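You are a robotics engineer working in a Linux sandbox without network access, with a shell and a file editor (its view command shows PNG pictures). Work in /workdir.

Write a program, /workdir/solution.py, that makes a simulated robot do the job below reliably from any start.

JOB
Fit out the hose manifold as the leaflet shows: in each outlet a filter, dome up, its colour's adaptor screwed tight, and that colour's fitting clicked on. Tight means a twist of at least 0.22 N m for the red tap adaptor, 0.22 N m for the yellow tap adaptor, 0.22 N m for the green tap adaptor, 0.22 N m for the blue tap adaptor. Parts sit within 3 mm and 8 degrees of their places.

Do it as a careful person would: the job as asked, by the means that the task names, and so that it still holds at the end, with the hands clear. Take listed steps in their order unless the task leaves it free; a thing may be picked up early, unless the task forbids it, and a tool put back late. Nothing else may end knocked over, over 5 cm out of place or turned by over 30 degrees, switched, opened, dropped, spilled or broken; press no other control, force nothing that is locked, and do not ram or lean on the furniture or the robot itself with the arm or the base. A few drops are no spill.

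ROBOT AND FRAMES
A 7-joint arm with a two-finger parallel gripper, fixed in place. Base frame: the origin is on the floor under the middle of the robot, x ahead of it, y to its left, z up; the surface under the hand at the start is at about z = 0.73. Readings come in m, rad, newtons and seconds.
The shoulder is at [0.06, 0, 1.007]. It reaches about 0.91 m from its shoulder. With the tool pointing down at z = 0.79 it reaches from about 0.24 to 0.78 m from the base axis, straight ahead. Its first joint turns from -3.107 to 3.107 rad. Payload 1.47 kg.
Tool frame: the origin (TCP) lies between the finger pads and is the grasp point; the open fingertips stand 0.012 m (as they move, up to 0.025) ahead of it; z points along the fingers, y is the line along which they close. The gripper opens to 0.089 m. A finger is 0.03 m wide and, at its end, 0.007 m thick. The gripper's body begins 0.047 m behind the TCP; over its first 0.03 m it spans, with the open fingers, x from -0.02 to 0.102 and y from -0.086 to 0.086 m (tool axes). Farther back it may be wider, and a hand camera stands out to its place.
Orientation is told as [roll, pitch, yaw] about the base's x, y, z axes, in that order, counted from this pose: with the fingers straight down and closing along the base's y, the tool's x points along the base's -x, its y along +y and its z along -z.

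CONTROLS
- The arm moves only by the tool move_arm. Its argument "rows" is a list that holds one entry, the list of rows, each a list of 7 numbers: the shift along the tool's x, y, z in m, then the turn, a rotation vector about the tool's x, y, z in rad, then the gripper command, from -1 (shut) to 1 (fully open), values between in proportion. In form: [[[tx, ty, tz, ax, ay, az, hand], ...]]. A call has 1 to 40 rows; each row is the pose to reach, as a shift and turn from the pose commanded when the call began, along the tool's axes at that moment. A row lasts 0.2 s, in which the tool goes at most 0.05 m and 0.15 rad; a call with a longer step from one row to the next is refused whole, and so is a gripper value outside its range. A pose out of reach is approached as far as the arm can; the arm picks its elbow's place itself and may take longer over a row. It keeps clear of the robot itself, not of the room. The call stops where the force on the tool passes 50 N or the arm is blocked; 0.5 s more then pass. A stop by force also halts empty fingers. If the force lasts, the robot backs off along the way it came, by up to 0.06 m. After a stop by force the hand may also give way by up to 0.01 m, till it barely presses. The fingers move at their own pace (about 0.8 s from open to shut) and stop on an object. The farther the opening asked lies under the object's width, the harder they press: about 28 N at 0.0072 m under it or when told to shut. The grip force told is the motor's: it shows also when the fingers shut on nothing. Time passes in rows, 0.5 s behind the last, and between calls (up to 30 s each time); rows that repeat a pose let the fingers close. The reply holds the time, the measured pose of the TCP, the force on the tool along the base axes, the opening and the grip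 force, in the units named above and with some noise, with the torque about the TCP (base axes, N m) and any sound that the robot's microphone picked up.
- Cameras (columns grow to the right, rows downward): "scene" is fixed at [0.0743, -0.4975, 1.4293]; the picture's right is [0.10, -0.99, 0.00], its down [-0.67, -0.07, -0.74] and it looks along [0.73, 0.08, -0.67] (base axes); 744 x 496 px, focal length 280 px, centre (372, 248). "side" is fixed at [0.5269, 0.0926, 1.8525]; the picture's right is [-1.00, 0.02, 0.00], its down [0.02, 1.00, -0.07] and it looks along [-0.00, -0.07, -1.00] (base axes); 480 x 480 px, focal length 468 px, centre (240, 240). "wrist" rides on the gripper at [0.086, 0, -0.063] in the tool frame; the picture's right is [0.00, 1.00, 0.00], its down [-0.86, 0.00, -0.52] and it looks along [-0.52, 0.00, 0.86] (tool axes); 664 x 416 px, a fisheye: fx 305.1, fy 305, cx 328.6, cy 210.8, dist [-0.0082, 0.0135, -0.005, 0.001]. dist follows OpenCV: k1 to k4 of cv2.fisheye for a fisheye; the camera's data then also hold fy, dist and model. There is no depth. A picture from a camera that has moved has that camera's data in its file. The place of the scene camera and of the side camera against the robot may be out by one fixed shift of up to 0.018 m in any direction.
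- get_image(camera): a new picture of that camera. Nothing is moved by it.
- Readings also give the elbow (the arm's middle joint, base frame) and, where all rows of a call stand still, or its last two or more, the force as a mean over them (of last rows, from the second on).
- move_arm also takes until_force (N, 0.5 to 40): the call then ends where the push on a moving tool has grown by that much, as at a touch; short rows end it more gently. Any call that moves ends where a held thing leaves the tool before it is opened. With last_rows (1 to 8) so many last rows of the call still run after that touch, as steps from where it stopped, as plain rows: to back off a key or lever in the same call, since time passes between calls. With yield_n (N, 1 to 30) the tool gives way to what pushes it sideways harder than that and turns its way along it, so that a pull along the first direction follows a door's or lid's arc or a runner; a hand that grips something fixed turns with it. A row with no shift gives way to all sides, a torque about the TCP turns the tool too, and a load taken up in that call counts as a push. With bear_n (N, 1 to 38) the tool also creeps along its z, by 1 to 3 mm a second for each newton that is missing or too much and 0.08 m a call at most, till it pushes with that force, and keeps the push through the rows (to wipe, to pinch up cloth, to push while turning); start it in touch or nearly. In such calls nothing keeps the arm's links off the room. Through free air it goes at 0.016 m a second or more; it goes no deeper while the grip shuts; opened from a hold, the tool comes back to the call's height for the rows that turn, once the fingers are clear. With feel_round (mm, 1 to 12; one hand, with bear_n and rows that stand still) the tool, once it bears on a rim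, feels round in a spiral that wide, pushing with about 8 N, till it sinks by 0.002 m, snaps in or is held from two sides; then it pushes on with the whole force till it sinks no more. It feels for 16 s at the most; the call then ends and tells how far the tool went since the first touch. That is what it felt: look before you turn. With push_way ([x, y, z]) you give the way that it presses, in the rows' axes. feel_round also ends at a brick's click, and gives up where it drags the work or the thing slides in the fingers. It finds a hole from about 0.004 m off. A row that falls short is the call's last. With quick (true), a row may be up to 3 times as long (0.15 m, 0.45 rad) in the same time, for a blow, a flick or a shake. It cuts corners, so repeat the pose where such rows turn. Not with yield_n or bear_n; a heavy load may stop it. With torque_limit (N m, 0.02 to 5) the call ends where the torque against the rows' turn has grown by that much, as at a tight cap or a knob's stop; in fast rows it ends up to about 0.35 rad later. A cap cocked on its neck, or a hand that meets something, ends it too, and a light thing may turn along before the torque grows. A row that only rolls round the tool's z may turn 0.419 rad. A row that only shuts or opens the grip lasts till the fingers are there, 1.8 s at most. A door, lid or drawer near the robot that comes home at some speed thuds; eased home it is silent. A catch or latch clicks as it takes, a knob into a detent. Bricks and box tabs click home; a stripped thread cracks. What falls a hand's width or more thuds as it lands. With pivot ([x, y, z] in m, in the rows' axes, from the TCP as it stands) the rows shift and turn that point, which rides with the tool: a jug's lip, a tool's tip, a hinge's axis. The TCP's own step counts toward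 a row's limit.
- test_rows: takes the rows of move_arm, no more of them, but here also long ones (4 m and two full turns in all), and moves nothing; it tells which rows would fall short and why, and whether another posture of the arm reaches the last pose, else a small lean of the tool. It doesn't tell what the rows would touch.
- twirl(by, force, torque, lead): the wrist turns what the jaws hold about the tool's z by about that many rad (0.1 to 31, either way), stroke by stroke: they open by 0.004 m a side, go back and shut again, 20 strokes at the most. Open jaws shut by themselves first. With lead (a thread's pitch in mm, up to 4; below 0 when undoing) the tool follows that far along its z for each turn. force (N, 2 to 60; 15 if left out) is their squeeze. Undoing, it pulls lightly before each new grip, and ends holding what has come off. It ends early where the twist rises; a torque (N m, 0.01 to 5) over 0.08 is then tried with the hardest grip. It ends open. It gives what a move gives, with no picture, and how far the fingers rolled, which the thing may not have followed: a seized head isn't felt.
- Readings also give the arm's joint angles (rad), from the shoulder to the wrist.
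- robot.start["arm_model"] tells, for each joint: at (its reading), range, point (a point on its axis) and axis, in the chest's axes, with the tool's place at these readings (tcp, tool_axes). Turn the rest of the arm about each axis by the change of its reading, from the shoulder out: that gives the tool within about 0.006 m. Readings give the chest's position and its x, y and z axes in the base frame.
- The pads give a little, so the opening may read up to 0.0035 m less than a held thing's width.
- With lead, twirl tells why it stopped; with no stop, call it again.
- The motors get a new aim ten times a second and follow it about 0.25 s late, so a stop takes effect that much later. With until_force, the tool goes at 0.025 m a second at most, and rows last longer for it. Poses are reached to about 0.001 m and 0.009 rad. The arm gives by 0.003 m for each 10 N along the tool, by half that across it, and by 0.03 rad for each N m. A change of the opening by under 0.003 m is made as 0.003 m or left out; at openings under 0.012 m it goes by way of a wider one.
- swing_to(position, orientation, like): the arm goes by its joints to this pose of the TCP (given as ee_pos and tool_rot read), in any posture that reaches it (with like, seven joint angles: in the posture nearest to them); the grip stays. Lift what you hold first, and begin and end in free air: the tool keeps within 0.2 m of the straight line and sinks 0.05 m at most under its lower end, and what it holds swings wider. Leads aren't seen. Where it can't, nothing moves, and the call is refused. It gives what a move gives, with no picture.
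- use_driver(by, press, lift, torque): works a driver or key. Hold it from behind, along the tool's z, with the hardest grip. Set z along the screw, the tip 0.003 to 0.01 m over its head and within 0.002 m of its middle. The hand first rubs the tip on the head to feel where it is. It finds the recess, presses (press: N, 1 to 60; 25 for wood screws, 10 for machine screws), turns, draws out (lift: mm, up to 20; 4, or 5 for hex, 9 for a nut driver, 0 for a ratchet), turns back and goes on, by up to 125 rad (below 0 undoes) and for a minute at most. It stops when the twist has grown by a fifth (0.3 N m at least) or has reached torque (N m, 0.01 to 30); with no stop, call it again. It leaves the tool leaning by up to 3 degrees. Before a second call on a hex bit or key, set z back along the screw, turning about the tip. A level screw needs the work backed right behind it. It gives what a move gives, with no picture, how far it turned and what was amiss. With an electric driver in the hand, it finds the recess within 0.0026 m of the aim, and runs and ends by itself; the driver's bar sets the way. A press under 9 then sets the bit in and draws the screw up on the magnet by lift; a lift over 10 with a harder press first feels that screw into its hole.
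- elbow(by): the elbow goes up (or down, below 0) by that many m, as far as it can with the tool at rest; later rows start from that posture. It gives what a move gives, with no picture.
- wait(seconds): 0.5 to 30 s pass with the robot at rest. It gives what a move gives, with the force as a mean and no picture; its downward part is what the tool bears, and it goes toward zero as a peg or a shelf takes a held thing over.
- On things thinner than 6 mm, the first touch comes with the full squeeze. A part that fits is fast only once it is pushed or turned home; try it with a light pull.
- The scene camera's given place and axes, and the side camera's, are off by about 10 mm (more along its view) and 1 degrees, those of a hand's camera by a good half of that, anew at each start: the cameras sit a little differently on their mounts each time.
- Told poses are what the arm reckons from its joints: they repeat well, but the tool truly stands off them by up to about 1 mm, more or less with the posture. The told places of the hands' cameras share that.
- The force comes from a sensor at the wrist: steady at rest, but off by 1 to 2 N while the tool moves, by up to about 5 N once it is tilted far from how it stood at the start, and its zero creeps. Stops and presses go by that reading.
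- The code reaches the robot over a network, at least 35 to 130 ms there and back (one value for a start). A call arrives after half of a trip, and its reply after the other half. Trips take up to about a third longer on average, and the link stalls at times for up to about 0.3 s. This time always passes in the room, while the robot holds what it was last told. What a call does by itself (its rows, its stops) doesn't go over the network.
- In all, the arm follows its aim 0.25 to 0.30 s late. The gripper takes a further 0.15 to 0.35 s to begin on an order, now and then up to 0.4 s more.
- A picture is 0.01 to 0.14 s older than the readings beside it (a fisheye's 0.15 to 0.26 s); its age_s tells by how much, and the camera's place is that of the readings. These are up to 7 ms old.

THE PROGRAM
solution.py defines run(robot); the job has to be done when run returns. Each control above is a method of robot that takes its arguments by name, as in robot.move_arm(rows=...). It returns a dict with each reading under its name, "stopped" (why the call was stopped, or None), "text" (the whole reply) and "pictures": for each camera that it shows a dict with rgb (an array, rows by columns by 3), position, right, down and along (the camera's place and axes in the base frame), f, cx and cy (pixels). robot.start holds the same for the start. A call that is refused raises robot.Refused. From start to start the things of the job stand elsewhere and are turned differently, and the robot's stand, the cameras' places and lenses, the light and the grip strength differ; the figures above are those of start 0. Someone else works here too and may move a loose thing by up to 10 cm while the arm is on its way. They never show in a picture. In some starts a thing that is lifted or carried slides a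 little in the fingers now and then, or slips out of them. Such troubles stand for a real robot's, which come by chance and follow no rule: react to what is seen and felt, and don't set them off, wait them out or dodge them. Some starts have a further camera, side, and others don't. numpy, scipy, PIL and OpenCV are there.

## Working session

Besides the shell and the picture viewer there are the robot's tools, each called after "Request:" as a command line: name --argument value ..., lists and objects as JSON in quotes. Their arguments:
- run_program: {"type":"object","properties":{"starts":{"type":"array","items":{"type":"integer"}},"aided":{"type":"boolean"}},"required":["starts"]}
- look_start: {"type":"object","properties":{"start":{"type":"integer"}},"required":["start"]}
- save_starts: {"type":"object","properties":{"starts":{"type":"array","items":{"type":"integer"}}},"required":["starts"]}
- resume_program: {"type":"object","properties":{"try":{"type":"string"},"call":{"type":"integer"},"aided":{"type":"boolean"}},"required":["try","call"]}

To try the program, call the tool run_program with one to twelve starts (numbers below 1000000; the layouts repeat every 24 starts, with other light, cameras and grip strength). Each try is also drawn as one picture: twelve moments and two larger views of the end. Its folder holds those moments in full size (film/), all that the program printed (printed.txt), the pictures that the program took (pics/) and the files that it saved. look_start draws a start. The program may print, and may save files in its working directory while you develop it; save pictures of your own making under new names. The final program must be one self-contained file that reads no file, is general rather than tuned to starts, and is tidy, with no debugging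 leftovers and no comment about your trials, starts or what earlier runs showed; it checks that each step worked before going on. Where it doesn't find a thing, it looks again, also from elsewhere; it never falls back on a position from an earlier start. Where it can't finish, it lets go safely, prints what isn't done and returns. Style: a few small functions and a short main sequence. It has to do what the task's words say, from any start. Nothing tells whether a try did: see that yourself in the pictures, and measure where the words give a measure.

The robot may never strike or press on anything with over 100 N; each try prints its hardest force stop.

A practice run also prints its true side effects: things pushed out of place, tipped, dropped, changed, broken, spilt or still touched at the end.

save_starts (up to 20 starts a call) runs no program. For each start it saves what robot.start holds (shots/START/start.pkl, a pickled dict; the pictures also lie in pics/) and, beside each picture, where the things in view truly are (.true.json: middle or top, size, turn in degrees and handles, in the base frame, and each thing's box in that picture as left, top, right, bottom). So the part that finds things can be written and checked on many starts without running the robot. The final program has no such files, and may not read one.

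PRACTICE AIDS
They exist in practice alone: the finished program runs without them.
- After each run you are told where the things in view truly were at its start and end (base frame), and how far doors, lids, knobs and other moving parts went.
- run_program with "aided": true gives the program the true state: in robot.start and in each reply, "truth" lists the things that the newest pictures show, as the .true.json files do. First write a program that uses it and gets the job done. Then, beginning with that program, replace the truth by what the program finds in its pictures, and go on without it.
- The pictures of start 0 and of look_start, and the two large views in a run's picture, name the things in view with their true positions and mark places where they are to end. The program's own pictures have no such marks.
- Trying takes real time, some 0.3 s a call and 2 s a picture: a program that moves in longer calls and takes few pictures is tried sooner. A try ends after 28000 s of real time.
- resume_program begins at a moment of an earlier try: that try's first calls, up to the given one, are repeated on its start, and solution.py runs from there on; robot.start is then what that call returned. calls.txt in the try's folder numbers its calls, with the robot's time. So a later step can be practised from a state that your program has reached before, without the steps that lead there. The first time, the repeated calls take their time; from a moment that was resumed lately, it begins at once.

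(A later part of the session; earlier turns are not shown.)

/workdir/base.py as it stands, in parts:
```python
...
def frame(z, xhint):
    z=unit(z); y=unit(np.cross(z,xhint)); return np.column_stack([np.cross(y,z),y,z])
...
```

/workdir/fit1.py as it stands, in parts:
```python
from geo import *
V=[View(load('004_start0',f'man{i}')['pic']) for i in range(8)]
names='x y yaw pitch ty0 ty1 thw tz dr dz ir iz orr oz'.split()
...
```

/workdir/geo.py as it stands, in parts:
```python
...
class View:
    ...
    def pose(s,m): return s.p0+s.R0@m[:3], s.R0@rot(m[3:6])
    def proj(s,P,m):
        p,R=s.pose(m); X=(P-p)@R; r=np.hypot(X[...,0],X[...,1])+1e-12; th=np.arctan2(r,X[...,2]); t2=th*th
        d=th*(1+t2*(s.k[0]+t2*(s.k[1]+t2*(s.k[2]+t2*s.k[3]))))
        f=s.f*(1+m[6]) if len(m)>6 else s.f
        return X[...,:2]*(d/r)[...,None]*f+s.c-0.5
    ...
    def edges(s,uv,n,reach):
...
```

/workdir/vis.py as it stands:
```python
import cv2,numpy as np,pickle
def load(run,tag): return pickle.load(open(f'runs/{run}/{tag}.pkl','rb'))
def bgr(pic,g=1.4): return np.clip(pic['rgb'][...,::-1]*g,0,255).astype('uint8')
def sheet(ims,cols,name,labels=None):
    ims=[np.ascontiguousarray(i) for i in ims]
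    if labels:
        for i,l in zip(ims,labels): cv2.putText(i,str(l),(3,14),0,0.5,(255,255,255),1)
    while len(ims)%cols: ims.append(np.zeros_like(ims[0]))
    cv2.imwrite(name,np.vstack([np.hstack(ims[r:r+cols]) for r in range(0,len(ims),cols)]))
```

View /workdir/v/a.png

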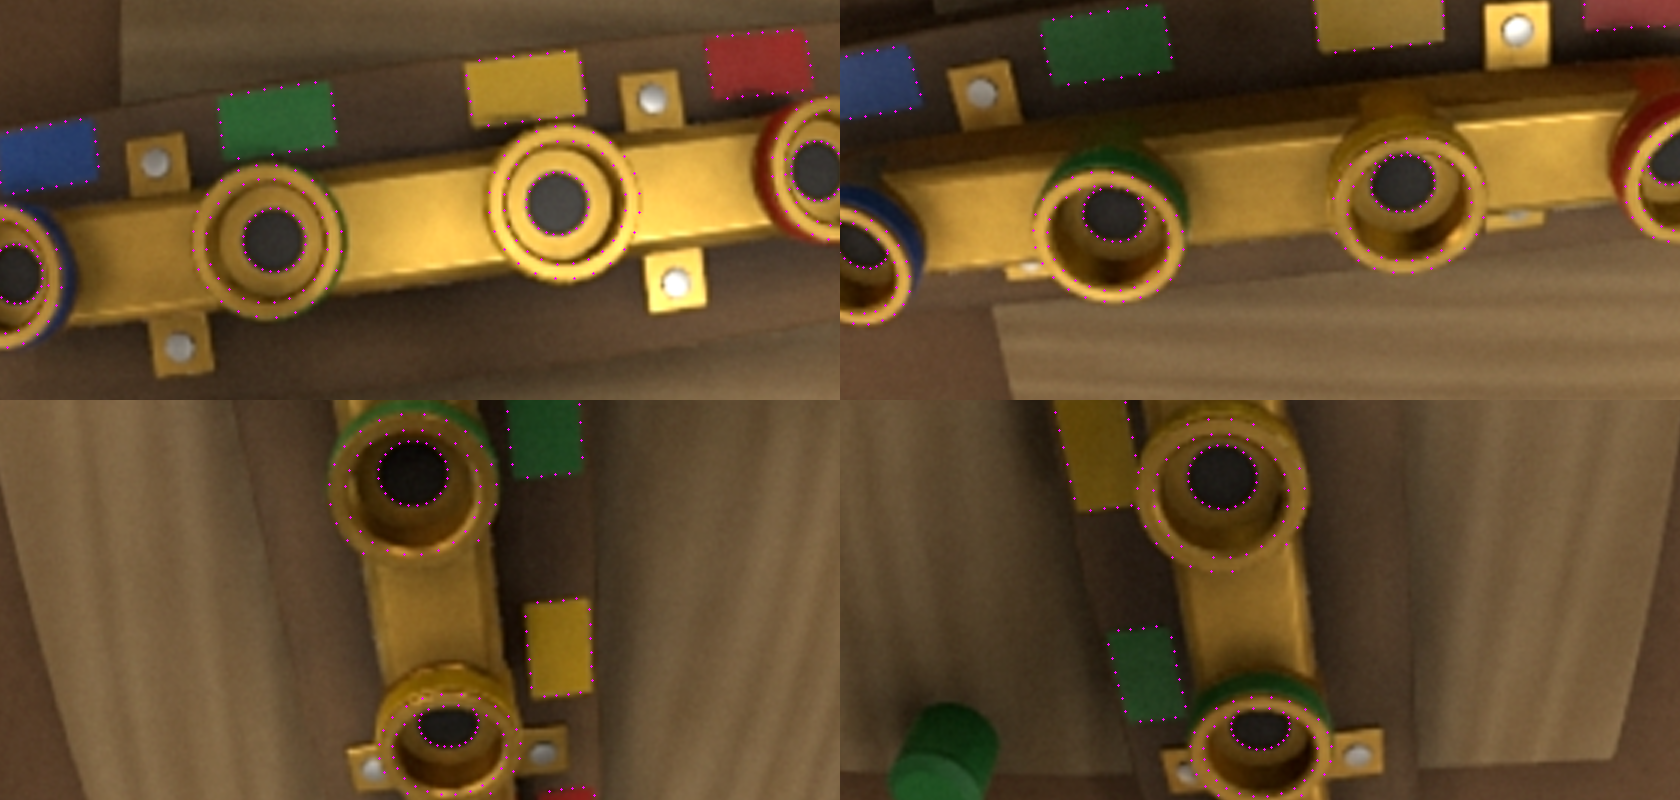

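```bash
cd /workdir; cat > fit2.py <<'E'
from geo import *
import sys
m=np.load('m0.npy')
def contour(prof,cam,n=28):
    """returns list of (seg, frac, phi, kind)"""
    out=[]; rho=np.hypot(cam[0],cam[1]); pc=np.arctan2(cam[1],cam[0])
    for i,(h,r) in enumerate(prof):
        if r>0.002: out+=[(i,0,a,0) for a in np.linspace(0,2*np.pi,max(10,int(r*2000)),endpoint=False)]
    for i in range(len(prof)-1):
        (h0,r0),(h1,r1)=prof[i],prof[i+1]
        if h1-h0>0.0025:
            s=(r1-r0)/(h1-h0); c=(r0+s*(cam[2]-h0))/rho
            if abs(c)<1:
                k=int((h1-h0)/0.002)
                out+=[(i,(u+.5)/k,pc+sg*np.arccos(c),1) for u in range(k) for sg in (-1,1)]
    return np.array(out)
def pts(prof,C):
    prof=np.array(prof); i=C[:,0].astype(int); j=np.minimum(i+1,len(prof)-1); hr=prof[i]+(prof[j]-prof[i])*C[:,1:2]; a=C[:,2]
    P=np.c_[hr[:,1]*np.cos(a),hr[:,1]*np.sin(a),hr[:,0]]; d=prof[j]-prof[i]
    T=np.where(C[:,3:]>0,np.c_[d[:,1]*np.cos(a),d[:,1]*np.sin(a),d[:,0]]*100,np.c_[-np.sin(a),np.cos(a),0*a])
    return P,T
def fit(name,views,mk,dims,pose,fixed=()):
    keys=list(dims); x0=np.r_[pose,np.array([dims[k] for k in keys])/1000]; x=x0.copy()
    prof=lambda x: mk(**dict(zip(keys,x[5:])))
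    def fr(x):
        a=np.array([np.cos(x[3])*np.sin(x[4]),np.sin(x[3])*np.sin(x[4]),np.cos(x[4])]); R=frame(a,[0.3,0.1,1] if x0[4]>1 else [1,0,0]); return R, x[:3]-a*prof(x0)[-1][0]/2
    for it,reach in enumerate([10,8,6,4,3,3,2,2,2,2,2]):
        R,o=fr(x); obs=[]; pr=np.array(prof(x))
        for v in views:
            cam=(v.pose(m)[0]-o)@R; C=contour(prof(x),cam); P,T=pts(pr,C); d=cam-P; d/=np.linalg.norm(d,axis=1,keepdims=True)
            Q=P[:,None]+d[:,None]*np.arange(0.001,0.05,0.001)[:,None]
            vis=~(np.hypot(Q[...,0],Q[...,1])<np.interp(Q[...,2],pr[:,0]+np.arange(len(pr))*1e-7,pr[:,1],left=0,right=0)-0.0002).any(1)
            uv=v.proj(P@R.T+o,m); t=v.proj((P+1e-4*T)@R.T+o,m)-uv; t/=np.linalg.norm(t,axis=1,keepdims=True); n=np.c_[-t[:,1],t[:,0]]
            off,g=v.edges(uv,n,reach); vis&=g>5
            obs.append((C[vis],(uv+n*off[:,None])[vis],n[vis],np.minimum(1,g[vis]/20)))
        def res(x):
            R,o=fr(x)
            r=[((v.proj(pts(prof(x),ob[0])[0]@R.T+o,m)-ob[1])*ob[2]).sum(1)*ob[3] for v,ob in zip(views,obs)]
            w=np.r_[100,100,1000,10,30,[1e5 if it<3 or k in fixed else 200 for k in keys]]
            return np.concatenate(r+[(x-x0)*w])
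        s=least_squares(res,x,loss='cauchy',f_scale=reach/6,x_scale=1e-3); x=s.x
    print(name,np.median(abs(s.fun)).round(2),x[:3],np.degrees(x[3:5]).round(1),{k:round(float(v*1000),1) for k,v in zip(keys,x[5:])})
    R,o=fr(x); ims=[]
    for v,ob in list(zip(views,obs))[:3]:
        im=cv2.resize(bgr(v.pic,1.4),None,fx=3,fy=3,interpolation=cv2.INTER_CUBIC)
        for u in v.proj(pts(prof(x),ob[0])[0]@R.T+o,m): cv2.circle(im,tuple(np.round(u*3+1).astype(int)),1,(255,0,255),-1)
        c=(v.proj(x[:3],m)*3).astype(int); ims.append(cv2.getRectSubPix(im,(380,380),(float(c[0]),float(c[1]))))
    return ims
L=lambda *t:[View(load('004_start0',x)['pic']) for x in t]
d=np.radians
ims=[]
ims+=fit('filter',L('fil0','fil1','fil4','fil2','fil3','fil5'),lambda R,t,r,h,r2,H:[(0,R),(t,R),(t,r),(h,r),(H,r2)],dict(R=12.5,t=3,r=7,h=12,r2=5,H=15),[0.475,-0.149,0.7495,0,0])[1:]
ims+=fit('coupler',L('cou0','cou1','cou2','cou3'),lambda R,a,g,b,r,c,r2,H:[(0,R),(a,R),(a,g),(b,g),(b,r),(c,r),(H,r2)],dict(R=16,a=26,g=13.5,b=32,r=14.5,c=47,r2=12,H=50),[0.713,-0.051,0.7572,d(-164+90),d(93)])
ims+=fit('reducer',L('red0','red1'),lambda R,a,g,b,r,c,e,r2,H:[(0,R),(a,R),(a,g),(b,g),(b,r),(c,r),(e,r2),(H,r2)],dict(R=16,a=26,g=13.5,b=32,r=8,c=36,e=38,r2=3.5,H=52),[0.683,-0.421,0.758,d(-157+90),d(90)])
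ims+=fit('stop',L('end0','end1','end2'),lambda R,a,r,H:[(0,R),(a,R),(H,r)],dict(R=16,a=27,r=12,H=32),[0.682,0.351,0.758,0,0])[1:]
A=lambda r,a,R,b,s,c,s2,H:[(0,r),(a,r),(a,R),(b,R),(b,s),(c,s),(H,s2)]
ims+=fit('adaptor',[View(load('003_start0','red')['pic'])],A,dict(r=13,a=9,R=18,b=25,s=8,c=45,s2=6,H=47),[0.536,-0.259,0.76,d(105),d(90)])
ims+=fit('adaptor',L('ada0','ada1','ada4','ada3'),A,dict(r=13,a=9,R=18,b=25,s=8,c=45,s2=6,H=47),[0.555,-0.327,0.7595,d(-49),d(90)])[:2]
sheet(ims,4,'v/a.png')
E
python3 fit2.py
```

```text
filter 0.29 [ 0.4756 -0.1495  0.7501] [-0.  -0.5] {'R': 12.5, 't': 0.1, 'r': 6.9, 'h': 10.6, 'r2': 4.6, 'H': 14.0}
coupler 0.21 [ 0.7136 -0.0524  0.7568] [-98.3  93. ] {'R': 15.9, 'a': 23.9, 'g': 13.2, 'b': 30.8, 'r': 14.3, 'c': 48.0, 'r2': 12.4, 'H': 50.0}
reducer 0.2 [ 0.6831 -0.4215  0.7576] [-67.2  90.3] {'R': 15.5, 'a': 23.9, 'g': 13.3, 'b': 31.1, 'r': 8.0, 'c': 35.1, 'e': 36.8, 'r2': 3.5, 'H': 51.4}
stop 0.14 [0.6836 0.3506 0.7588] [0.  0.1] {'R': 15.9, 'a': 26.7, 'r': 12.0, 'H': 31.3}
adaptor 0.14 [ 0.5353 -0.2586  0.76  ] [104.6  90.2] {'r': 12.6, 'a': 9.6, 'R': 17.5, 'b': 25.0, 's': 7.7, 'c': 45.9, 's2': 6.4, 'H': 46.0}
adaptor 0.34 [ 0.5544 -0.33    0.7602] [-44.9  87.9] {'r': 13.1, 'a': 8.6, 'R': 17.5, 'b': 23.2, 's': 8.3, 'c': 43.4, 's2': 7.5, 'H': 46.6}
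```

View /workdir/v/a.png

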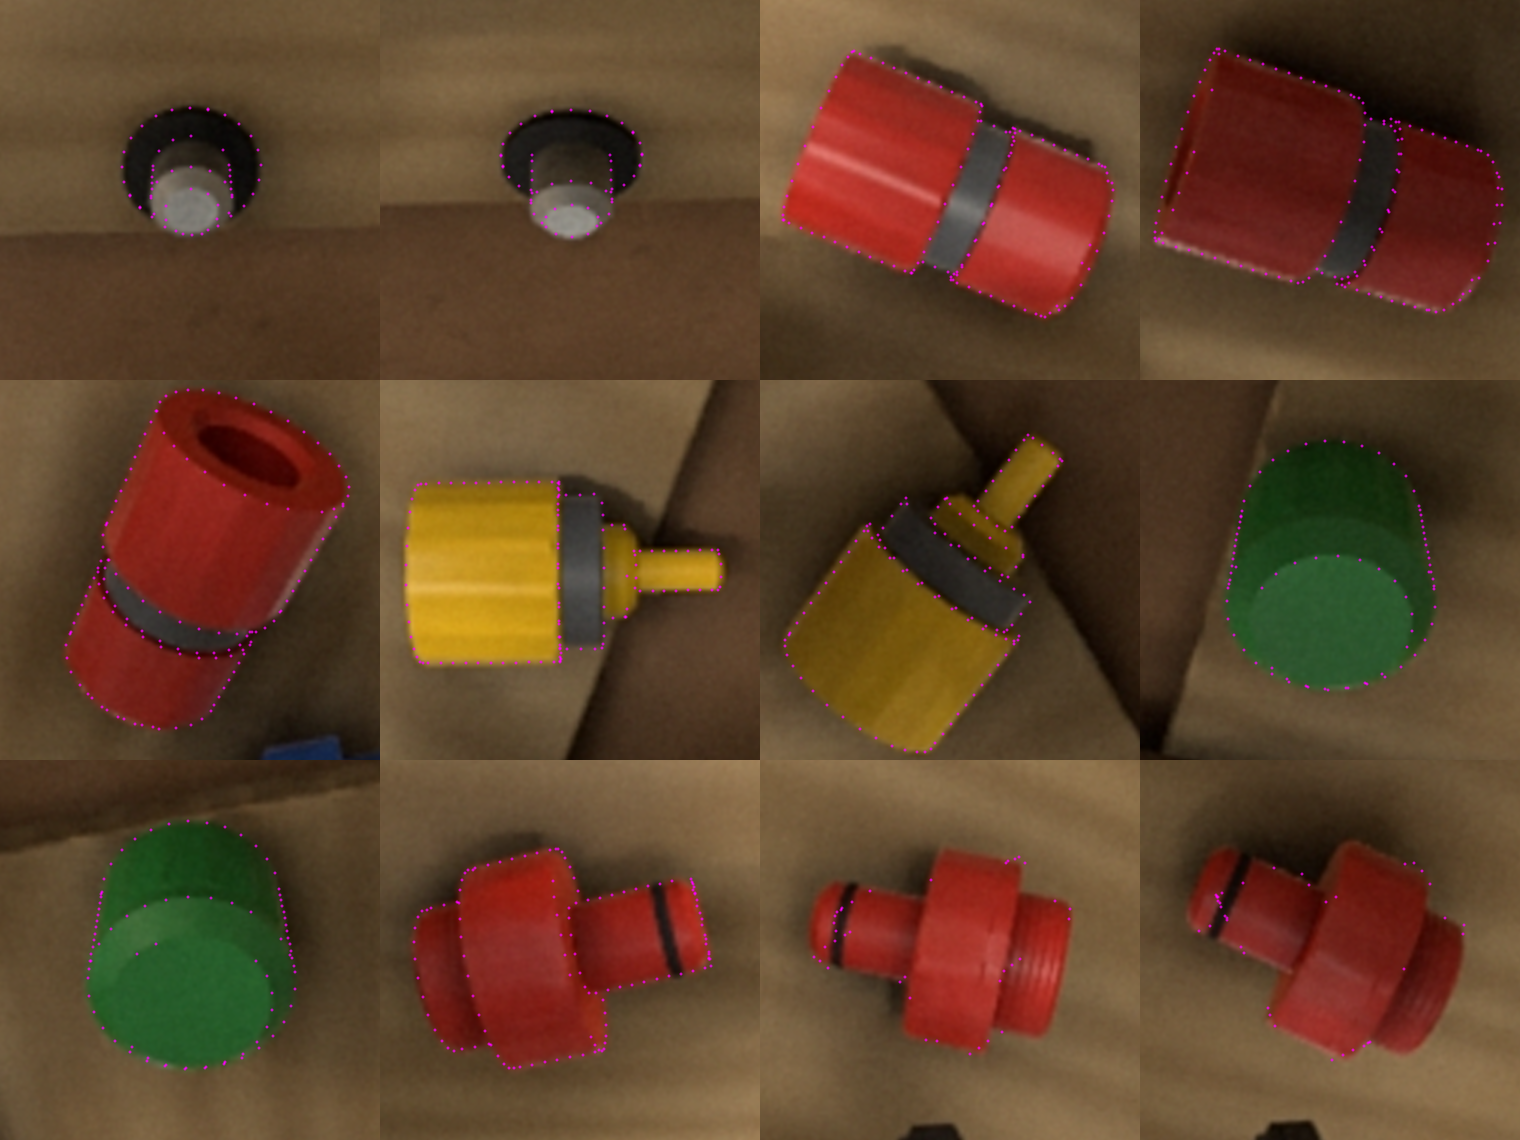

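```bash
cd /workdir
python3 - <<'E'
from geo import *
import json
np.set_printoptions(precision=2)
for s in range(24):
    st=pickle.load(open(f'shots/{s}/start.pkl','rb')); pic=st['pictures']['wrist']; v=View(pic)
    th=json.load(open(f'shots/{s}/pics/000_wrist.true.json'))['things']
    im=cv2.GaussianBlur(pic['rgb'].astype('float32'),(0,0),0.8); hsv=cv2.cvtColor(im/255,cv2.COLOR_RGB2HSV)
    out={}
    def samp(P):
        uv=v.proj(np.array(P),np.zeros(6)).round().astype(int).reshape(-1,2); uv=uv[(uv[:,0]>40)&(uv[:,0]<620)&(uv[:,1]>0)&(uv[:,1]<265)]
        return hsv[uv[:,1],uv[:,0]]
    g=np.mgrid[0.5:0.74:0.01,-0.3:0.3:0.01].reshape(2,-1).T; b=samp(np.c_[g,0*g[:,0]+0.742])
    g=np.mgrid[0.3:0.4:0.01,-0.3:0.3:0.01].reshape(2,-1).T; t=samp(np.c_[g,0*g[:,0]+0.73])
    f=lambda x:'%3.0f %.2f %.2f'%tuple(np.median(x,0)) if len(x) else '-'
    line=f'{s:2d} board {f(b)} | table {f(t)}'
    for c,(lo,hi) in dict(red=(-20,10),yellow=(38,60),green=(90,170),blue=(190,250)).items():
        px=[]
        for x in th:
            if x['name'].startswith(c):
                l,tp,r,bt=x['box']; h=hsv[tp:bt,l:r].reshape(-1,3).copy(); w=r-l; hh=bt-tp
                h=hsv[tp+hh//4:bt-hh//4,l+w//4:r-w//4].reshape(-1,3).copy(); h[h[:,0]>300,0]-=360
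                px.append(h[(h[:,0]>lo)&(h[:,0]<hi)])
        line+=f' | {c[0]} '+(f(np.vstack(px)) if px else '-')
    print(line)
E
```

```text
Traceback (most recent call last):
  File "<stdin>", line 20, in <module>
KeyError: 'box'
```

```bash
cd /workdir; python3 - <<'E'
from geo import *
import json
np.set_printoptions(precision=2)
for s in range(24):
    st=pickle.load(open(f'shots/{s}/start.pkl','rb')); pic=st['pictures']['wrist']; v=View(pic)
    th=json.load(open(f'shots/{s}/pics/000_wrist.true.json'))['things']
    im=cv2.GaussianBlur(pic['rgb'].astype('float32'),(0,0),0.8); hsv=cv2.cvtColor(im/255,cv2.COLOR_RGB2HSV)
    def samp(P):
        uv=v.proj(np.array(P),np.zeros(6)).round().astype(int).reshape(-1,2); uv=uv[(uv[:,0]>40)&(uv[:,0]<620)&(uv[:,1]>0)&(uv[:,1]<265)]
        return hsv[uv[:,1],uv[:,0]]
    g=np.mgrid[0.5:0.74:0.01,-0.3:0.3:0.01].reshape(2,-1).T; b=samp(np.c_[g,0*g[:,0]+0.742])
    g=np.mgrid[0.3:0.4:0.01,-0.3:0.3:0.01].reshape(2,-1).T; t=samp(np.c_[g,0*g[:,0]+0.73])
    f=lambda x:'%3.0f %.2f %.2f'%tuple(np.median(x,0)) if len(x) else '-'
    line=f'{s:2d} B {f(b)} |T {f(t)}'
    for c,(lo,hi) in dict(red=(-20,10),yellow=(38,60),green=(90,170),blue=(190,250)).items():
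        px=[]
        for x in th:
            if x['name'].startswith(c):
                p=v.proj(np.array(x['centre']),np.zeros(6)).round().astype(int); h=hsv[max(0,p[1]-12):p[1]+12,max(0,p[0]-12):p[0]+12].reshape(-1,3).copy(); h[h[:,0]>300,0]-=360
                px.append(h[(h[:,0]>lo)&(h[:,0]<hi)&(h[:,1]>(0.72 if c=='yellow' else 0.4))])
        line+=f' |{c[0]} '+(f(np.vstack(px)) if px else '-')
    print(line)
ims=[cv2.resize(cv2.imread(f'shots/{s}/pics/000_wrist.png'),None,fx=0.47,fy=0.47,interpolation=cv2.INTER_AREA) for s in range(24)]
sheet(ims,6,'v/a.png',list(range(24)))
for s in range(24):
    for c in ('scene','side','wrist'):
        t=[x for x in json.load(open(f'shots/{s}/pics/000_{c}.true.json'))['things'] if 'leaf' in x['name']]
        if t: print(s,t[0]['centre'],t[0]['yaw']); break
E
```

```text
 0 B  34 0.47 0.39 |T  27 0.51 0.31 |r   5 0.80 0.42 |y  43 0.87 0.48 |g 121 0.57 0.29 |b 221 0.62 0.28
 1 B  35 0.40 0.43 |T  28 0.41 0.42 |r   4 0.78 0.46 |y  46 0.79 0.61 |g 126 0.56 0.38 |b 221 0.58 0.40
 2 B  31 0.44 0.42 |T  26 0.48 0.38 |r   4 0.75 0.46 |y  42 0.82 0.58 |g 120 0.54 0.34 |b 222 0.62 0.40
 3 B  37 0.42 0.35 |T  29 0.47 0.28 |r   5 0.79 0.40 |y  45 0.82 0.45 |g 125 0.60 0.27 |b 221 0.62 0.40
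 4 B  31 0.38 0.62 |T  23 0.42 0.50 |r   4 0.73 0.50 |y  43 0.82 0.69 |g 126 0.54 0.41 |b 223 0.64 0.47
 5 B  33 0.44 0.43 |T  27 0.47 0.34 |r   4 0.80 0.47 |y  43 0.85 0.56 |g 125 0.57 0.37 |b 221 0.66 0.36
 6 B  34 0.36 0.35 |T  26 0.41 0.28 |r   4 0.72 0.33 |y  45 0.79 0.48 |g 128 0.52 0.27 |b 223 0.65 0.39
 7 B  38 0.35 0.41 |T  30 0.34 0.49 |r   5 0.82 0.32 |y  46 0.83 0.57 |g 122 0.59 0.24 |b 220 0.69 0.36
 8 B  34 0.47 0.42 |T  28 0.53 0.31 |r   6 0.80 0.50 |y  43 0.81 0.55 |g 120 0.56 0.35 |b 221 0.59 0.35
 9 B  35 0.39 0.42 |T  27 0.47 0.31 |r   5 0.75 0.46 |y  45 0.78 0.54 |g 127 0.54 0.36 |b 222 0.58 0.40
10 B  33 0.50 0.41 |T  28 0.43 0.49 |r   6 0.82 0.46 |y  41 0.85 0.51 |g 118 0.58 0.32 |b 220 0.63 0.40
11 B  35 0.42 0.56 |T  27 0.46 0.55 |r   6 0.84 0.43 |y  41 0.84 0.63 |g 121 0.54 0.41 |b 220 0.63 0.43
12 B  35 0.45 0.52 |T  27 0.49 0.44 |r   5 0.78 0.56 |y  44 0.86 0.65 |g 121 0.56 0.39 |b 220 0.66 0.45
13 B  35 0.44 0.38 |T  28 0.51 0.35 |r   5 0.78 0.43 |y  44 0.81 0.62 |g 122 0.58 0.34 |b 221 0.60 0.37
14 B  33 0.39 0.49 |T  26 0.44 0.41 |r   5 0.71 0.43 |y  44 0.83 0.57 |g 125 0.57 0.34 |b 222 0.64 0.47
15 B  32 0.45 0.49 |T  26 0.49 0.43 |r   5 0.78 0.54 |y  43 0.86 0.70 |g 119 0.55 0.35 |b 221 0.64 0.45
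16 B  33 0.46 0.42 |T  26 0.49 0.37 |r   6 0.74 0.42 |y  43 0.82 0.58 |g 121 0.56 0.32 |b 221 0.58 0.39
17 B  32 0.48 0.45 |T  26 0.56 0.34 |r   5 0.81 0.50 |y  41 0.84 0.45 |g 118 0.57 0.33 |b 221 0.61 0.38
18 B  31 0.43 0.46 |T  25 0.44 0.41 |r   5 0.78 0.44 |y  42 0.80 0.59 |g 123 0.56 0.30 |b 223 0.58 0.45
19 B  39 0.32 0.38 |T  30 0.36 0.32 |r   4 0.76 0.35 |y  48 0.79 0.54 |g 132 0.58 0.35 |b 221 0.69 0.36
20 B  30 0.47 0.48 |T  25 0.40 0.51 |r   4 0.78 0.51 |y  41 0.87 0.60 |g 120 0.54 0.25 |b 222 0.61 0.39
21 B  38 0.38 0.51 |T  30 0.40 0.52 |r   5 0.74 0.52 |y  46 0.83 0.65 |g 125 0.56 0.44 |b 220 0.63 0.28
22 B  33 0.40 0.55 |T  26 0.41 0.49 |r   5 0.77 0.58 |y  43 0.83 0.64 |g 124 0.56 0.46 |b 221 0.65 0.49
23 B  34 0.46 0.44 |T  28 0.51 0.32 |r   5 0.77 0.44 |y  43 0.81 0.55 |g 120 0.57 0.30 |b 220 0.63 0.37
```

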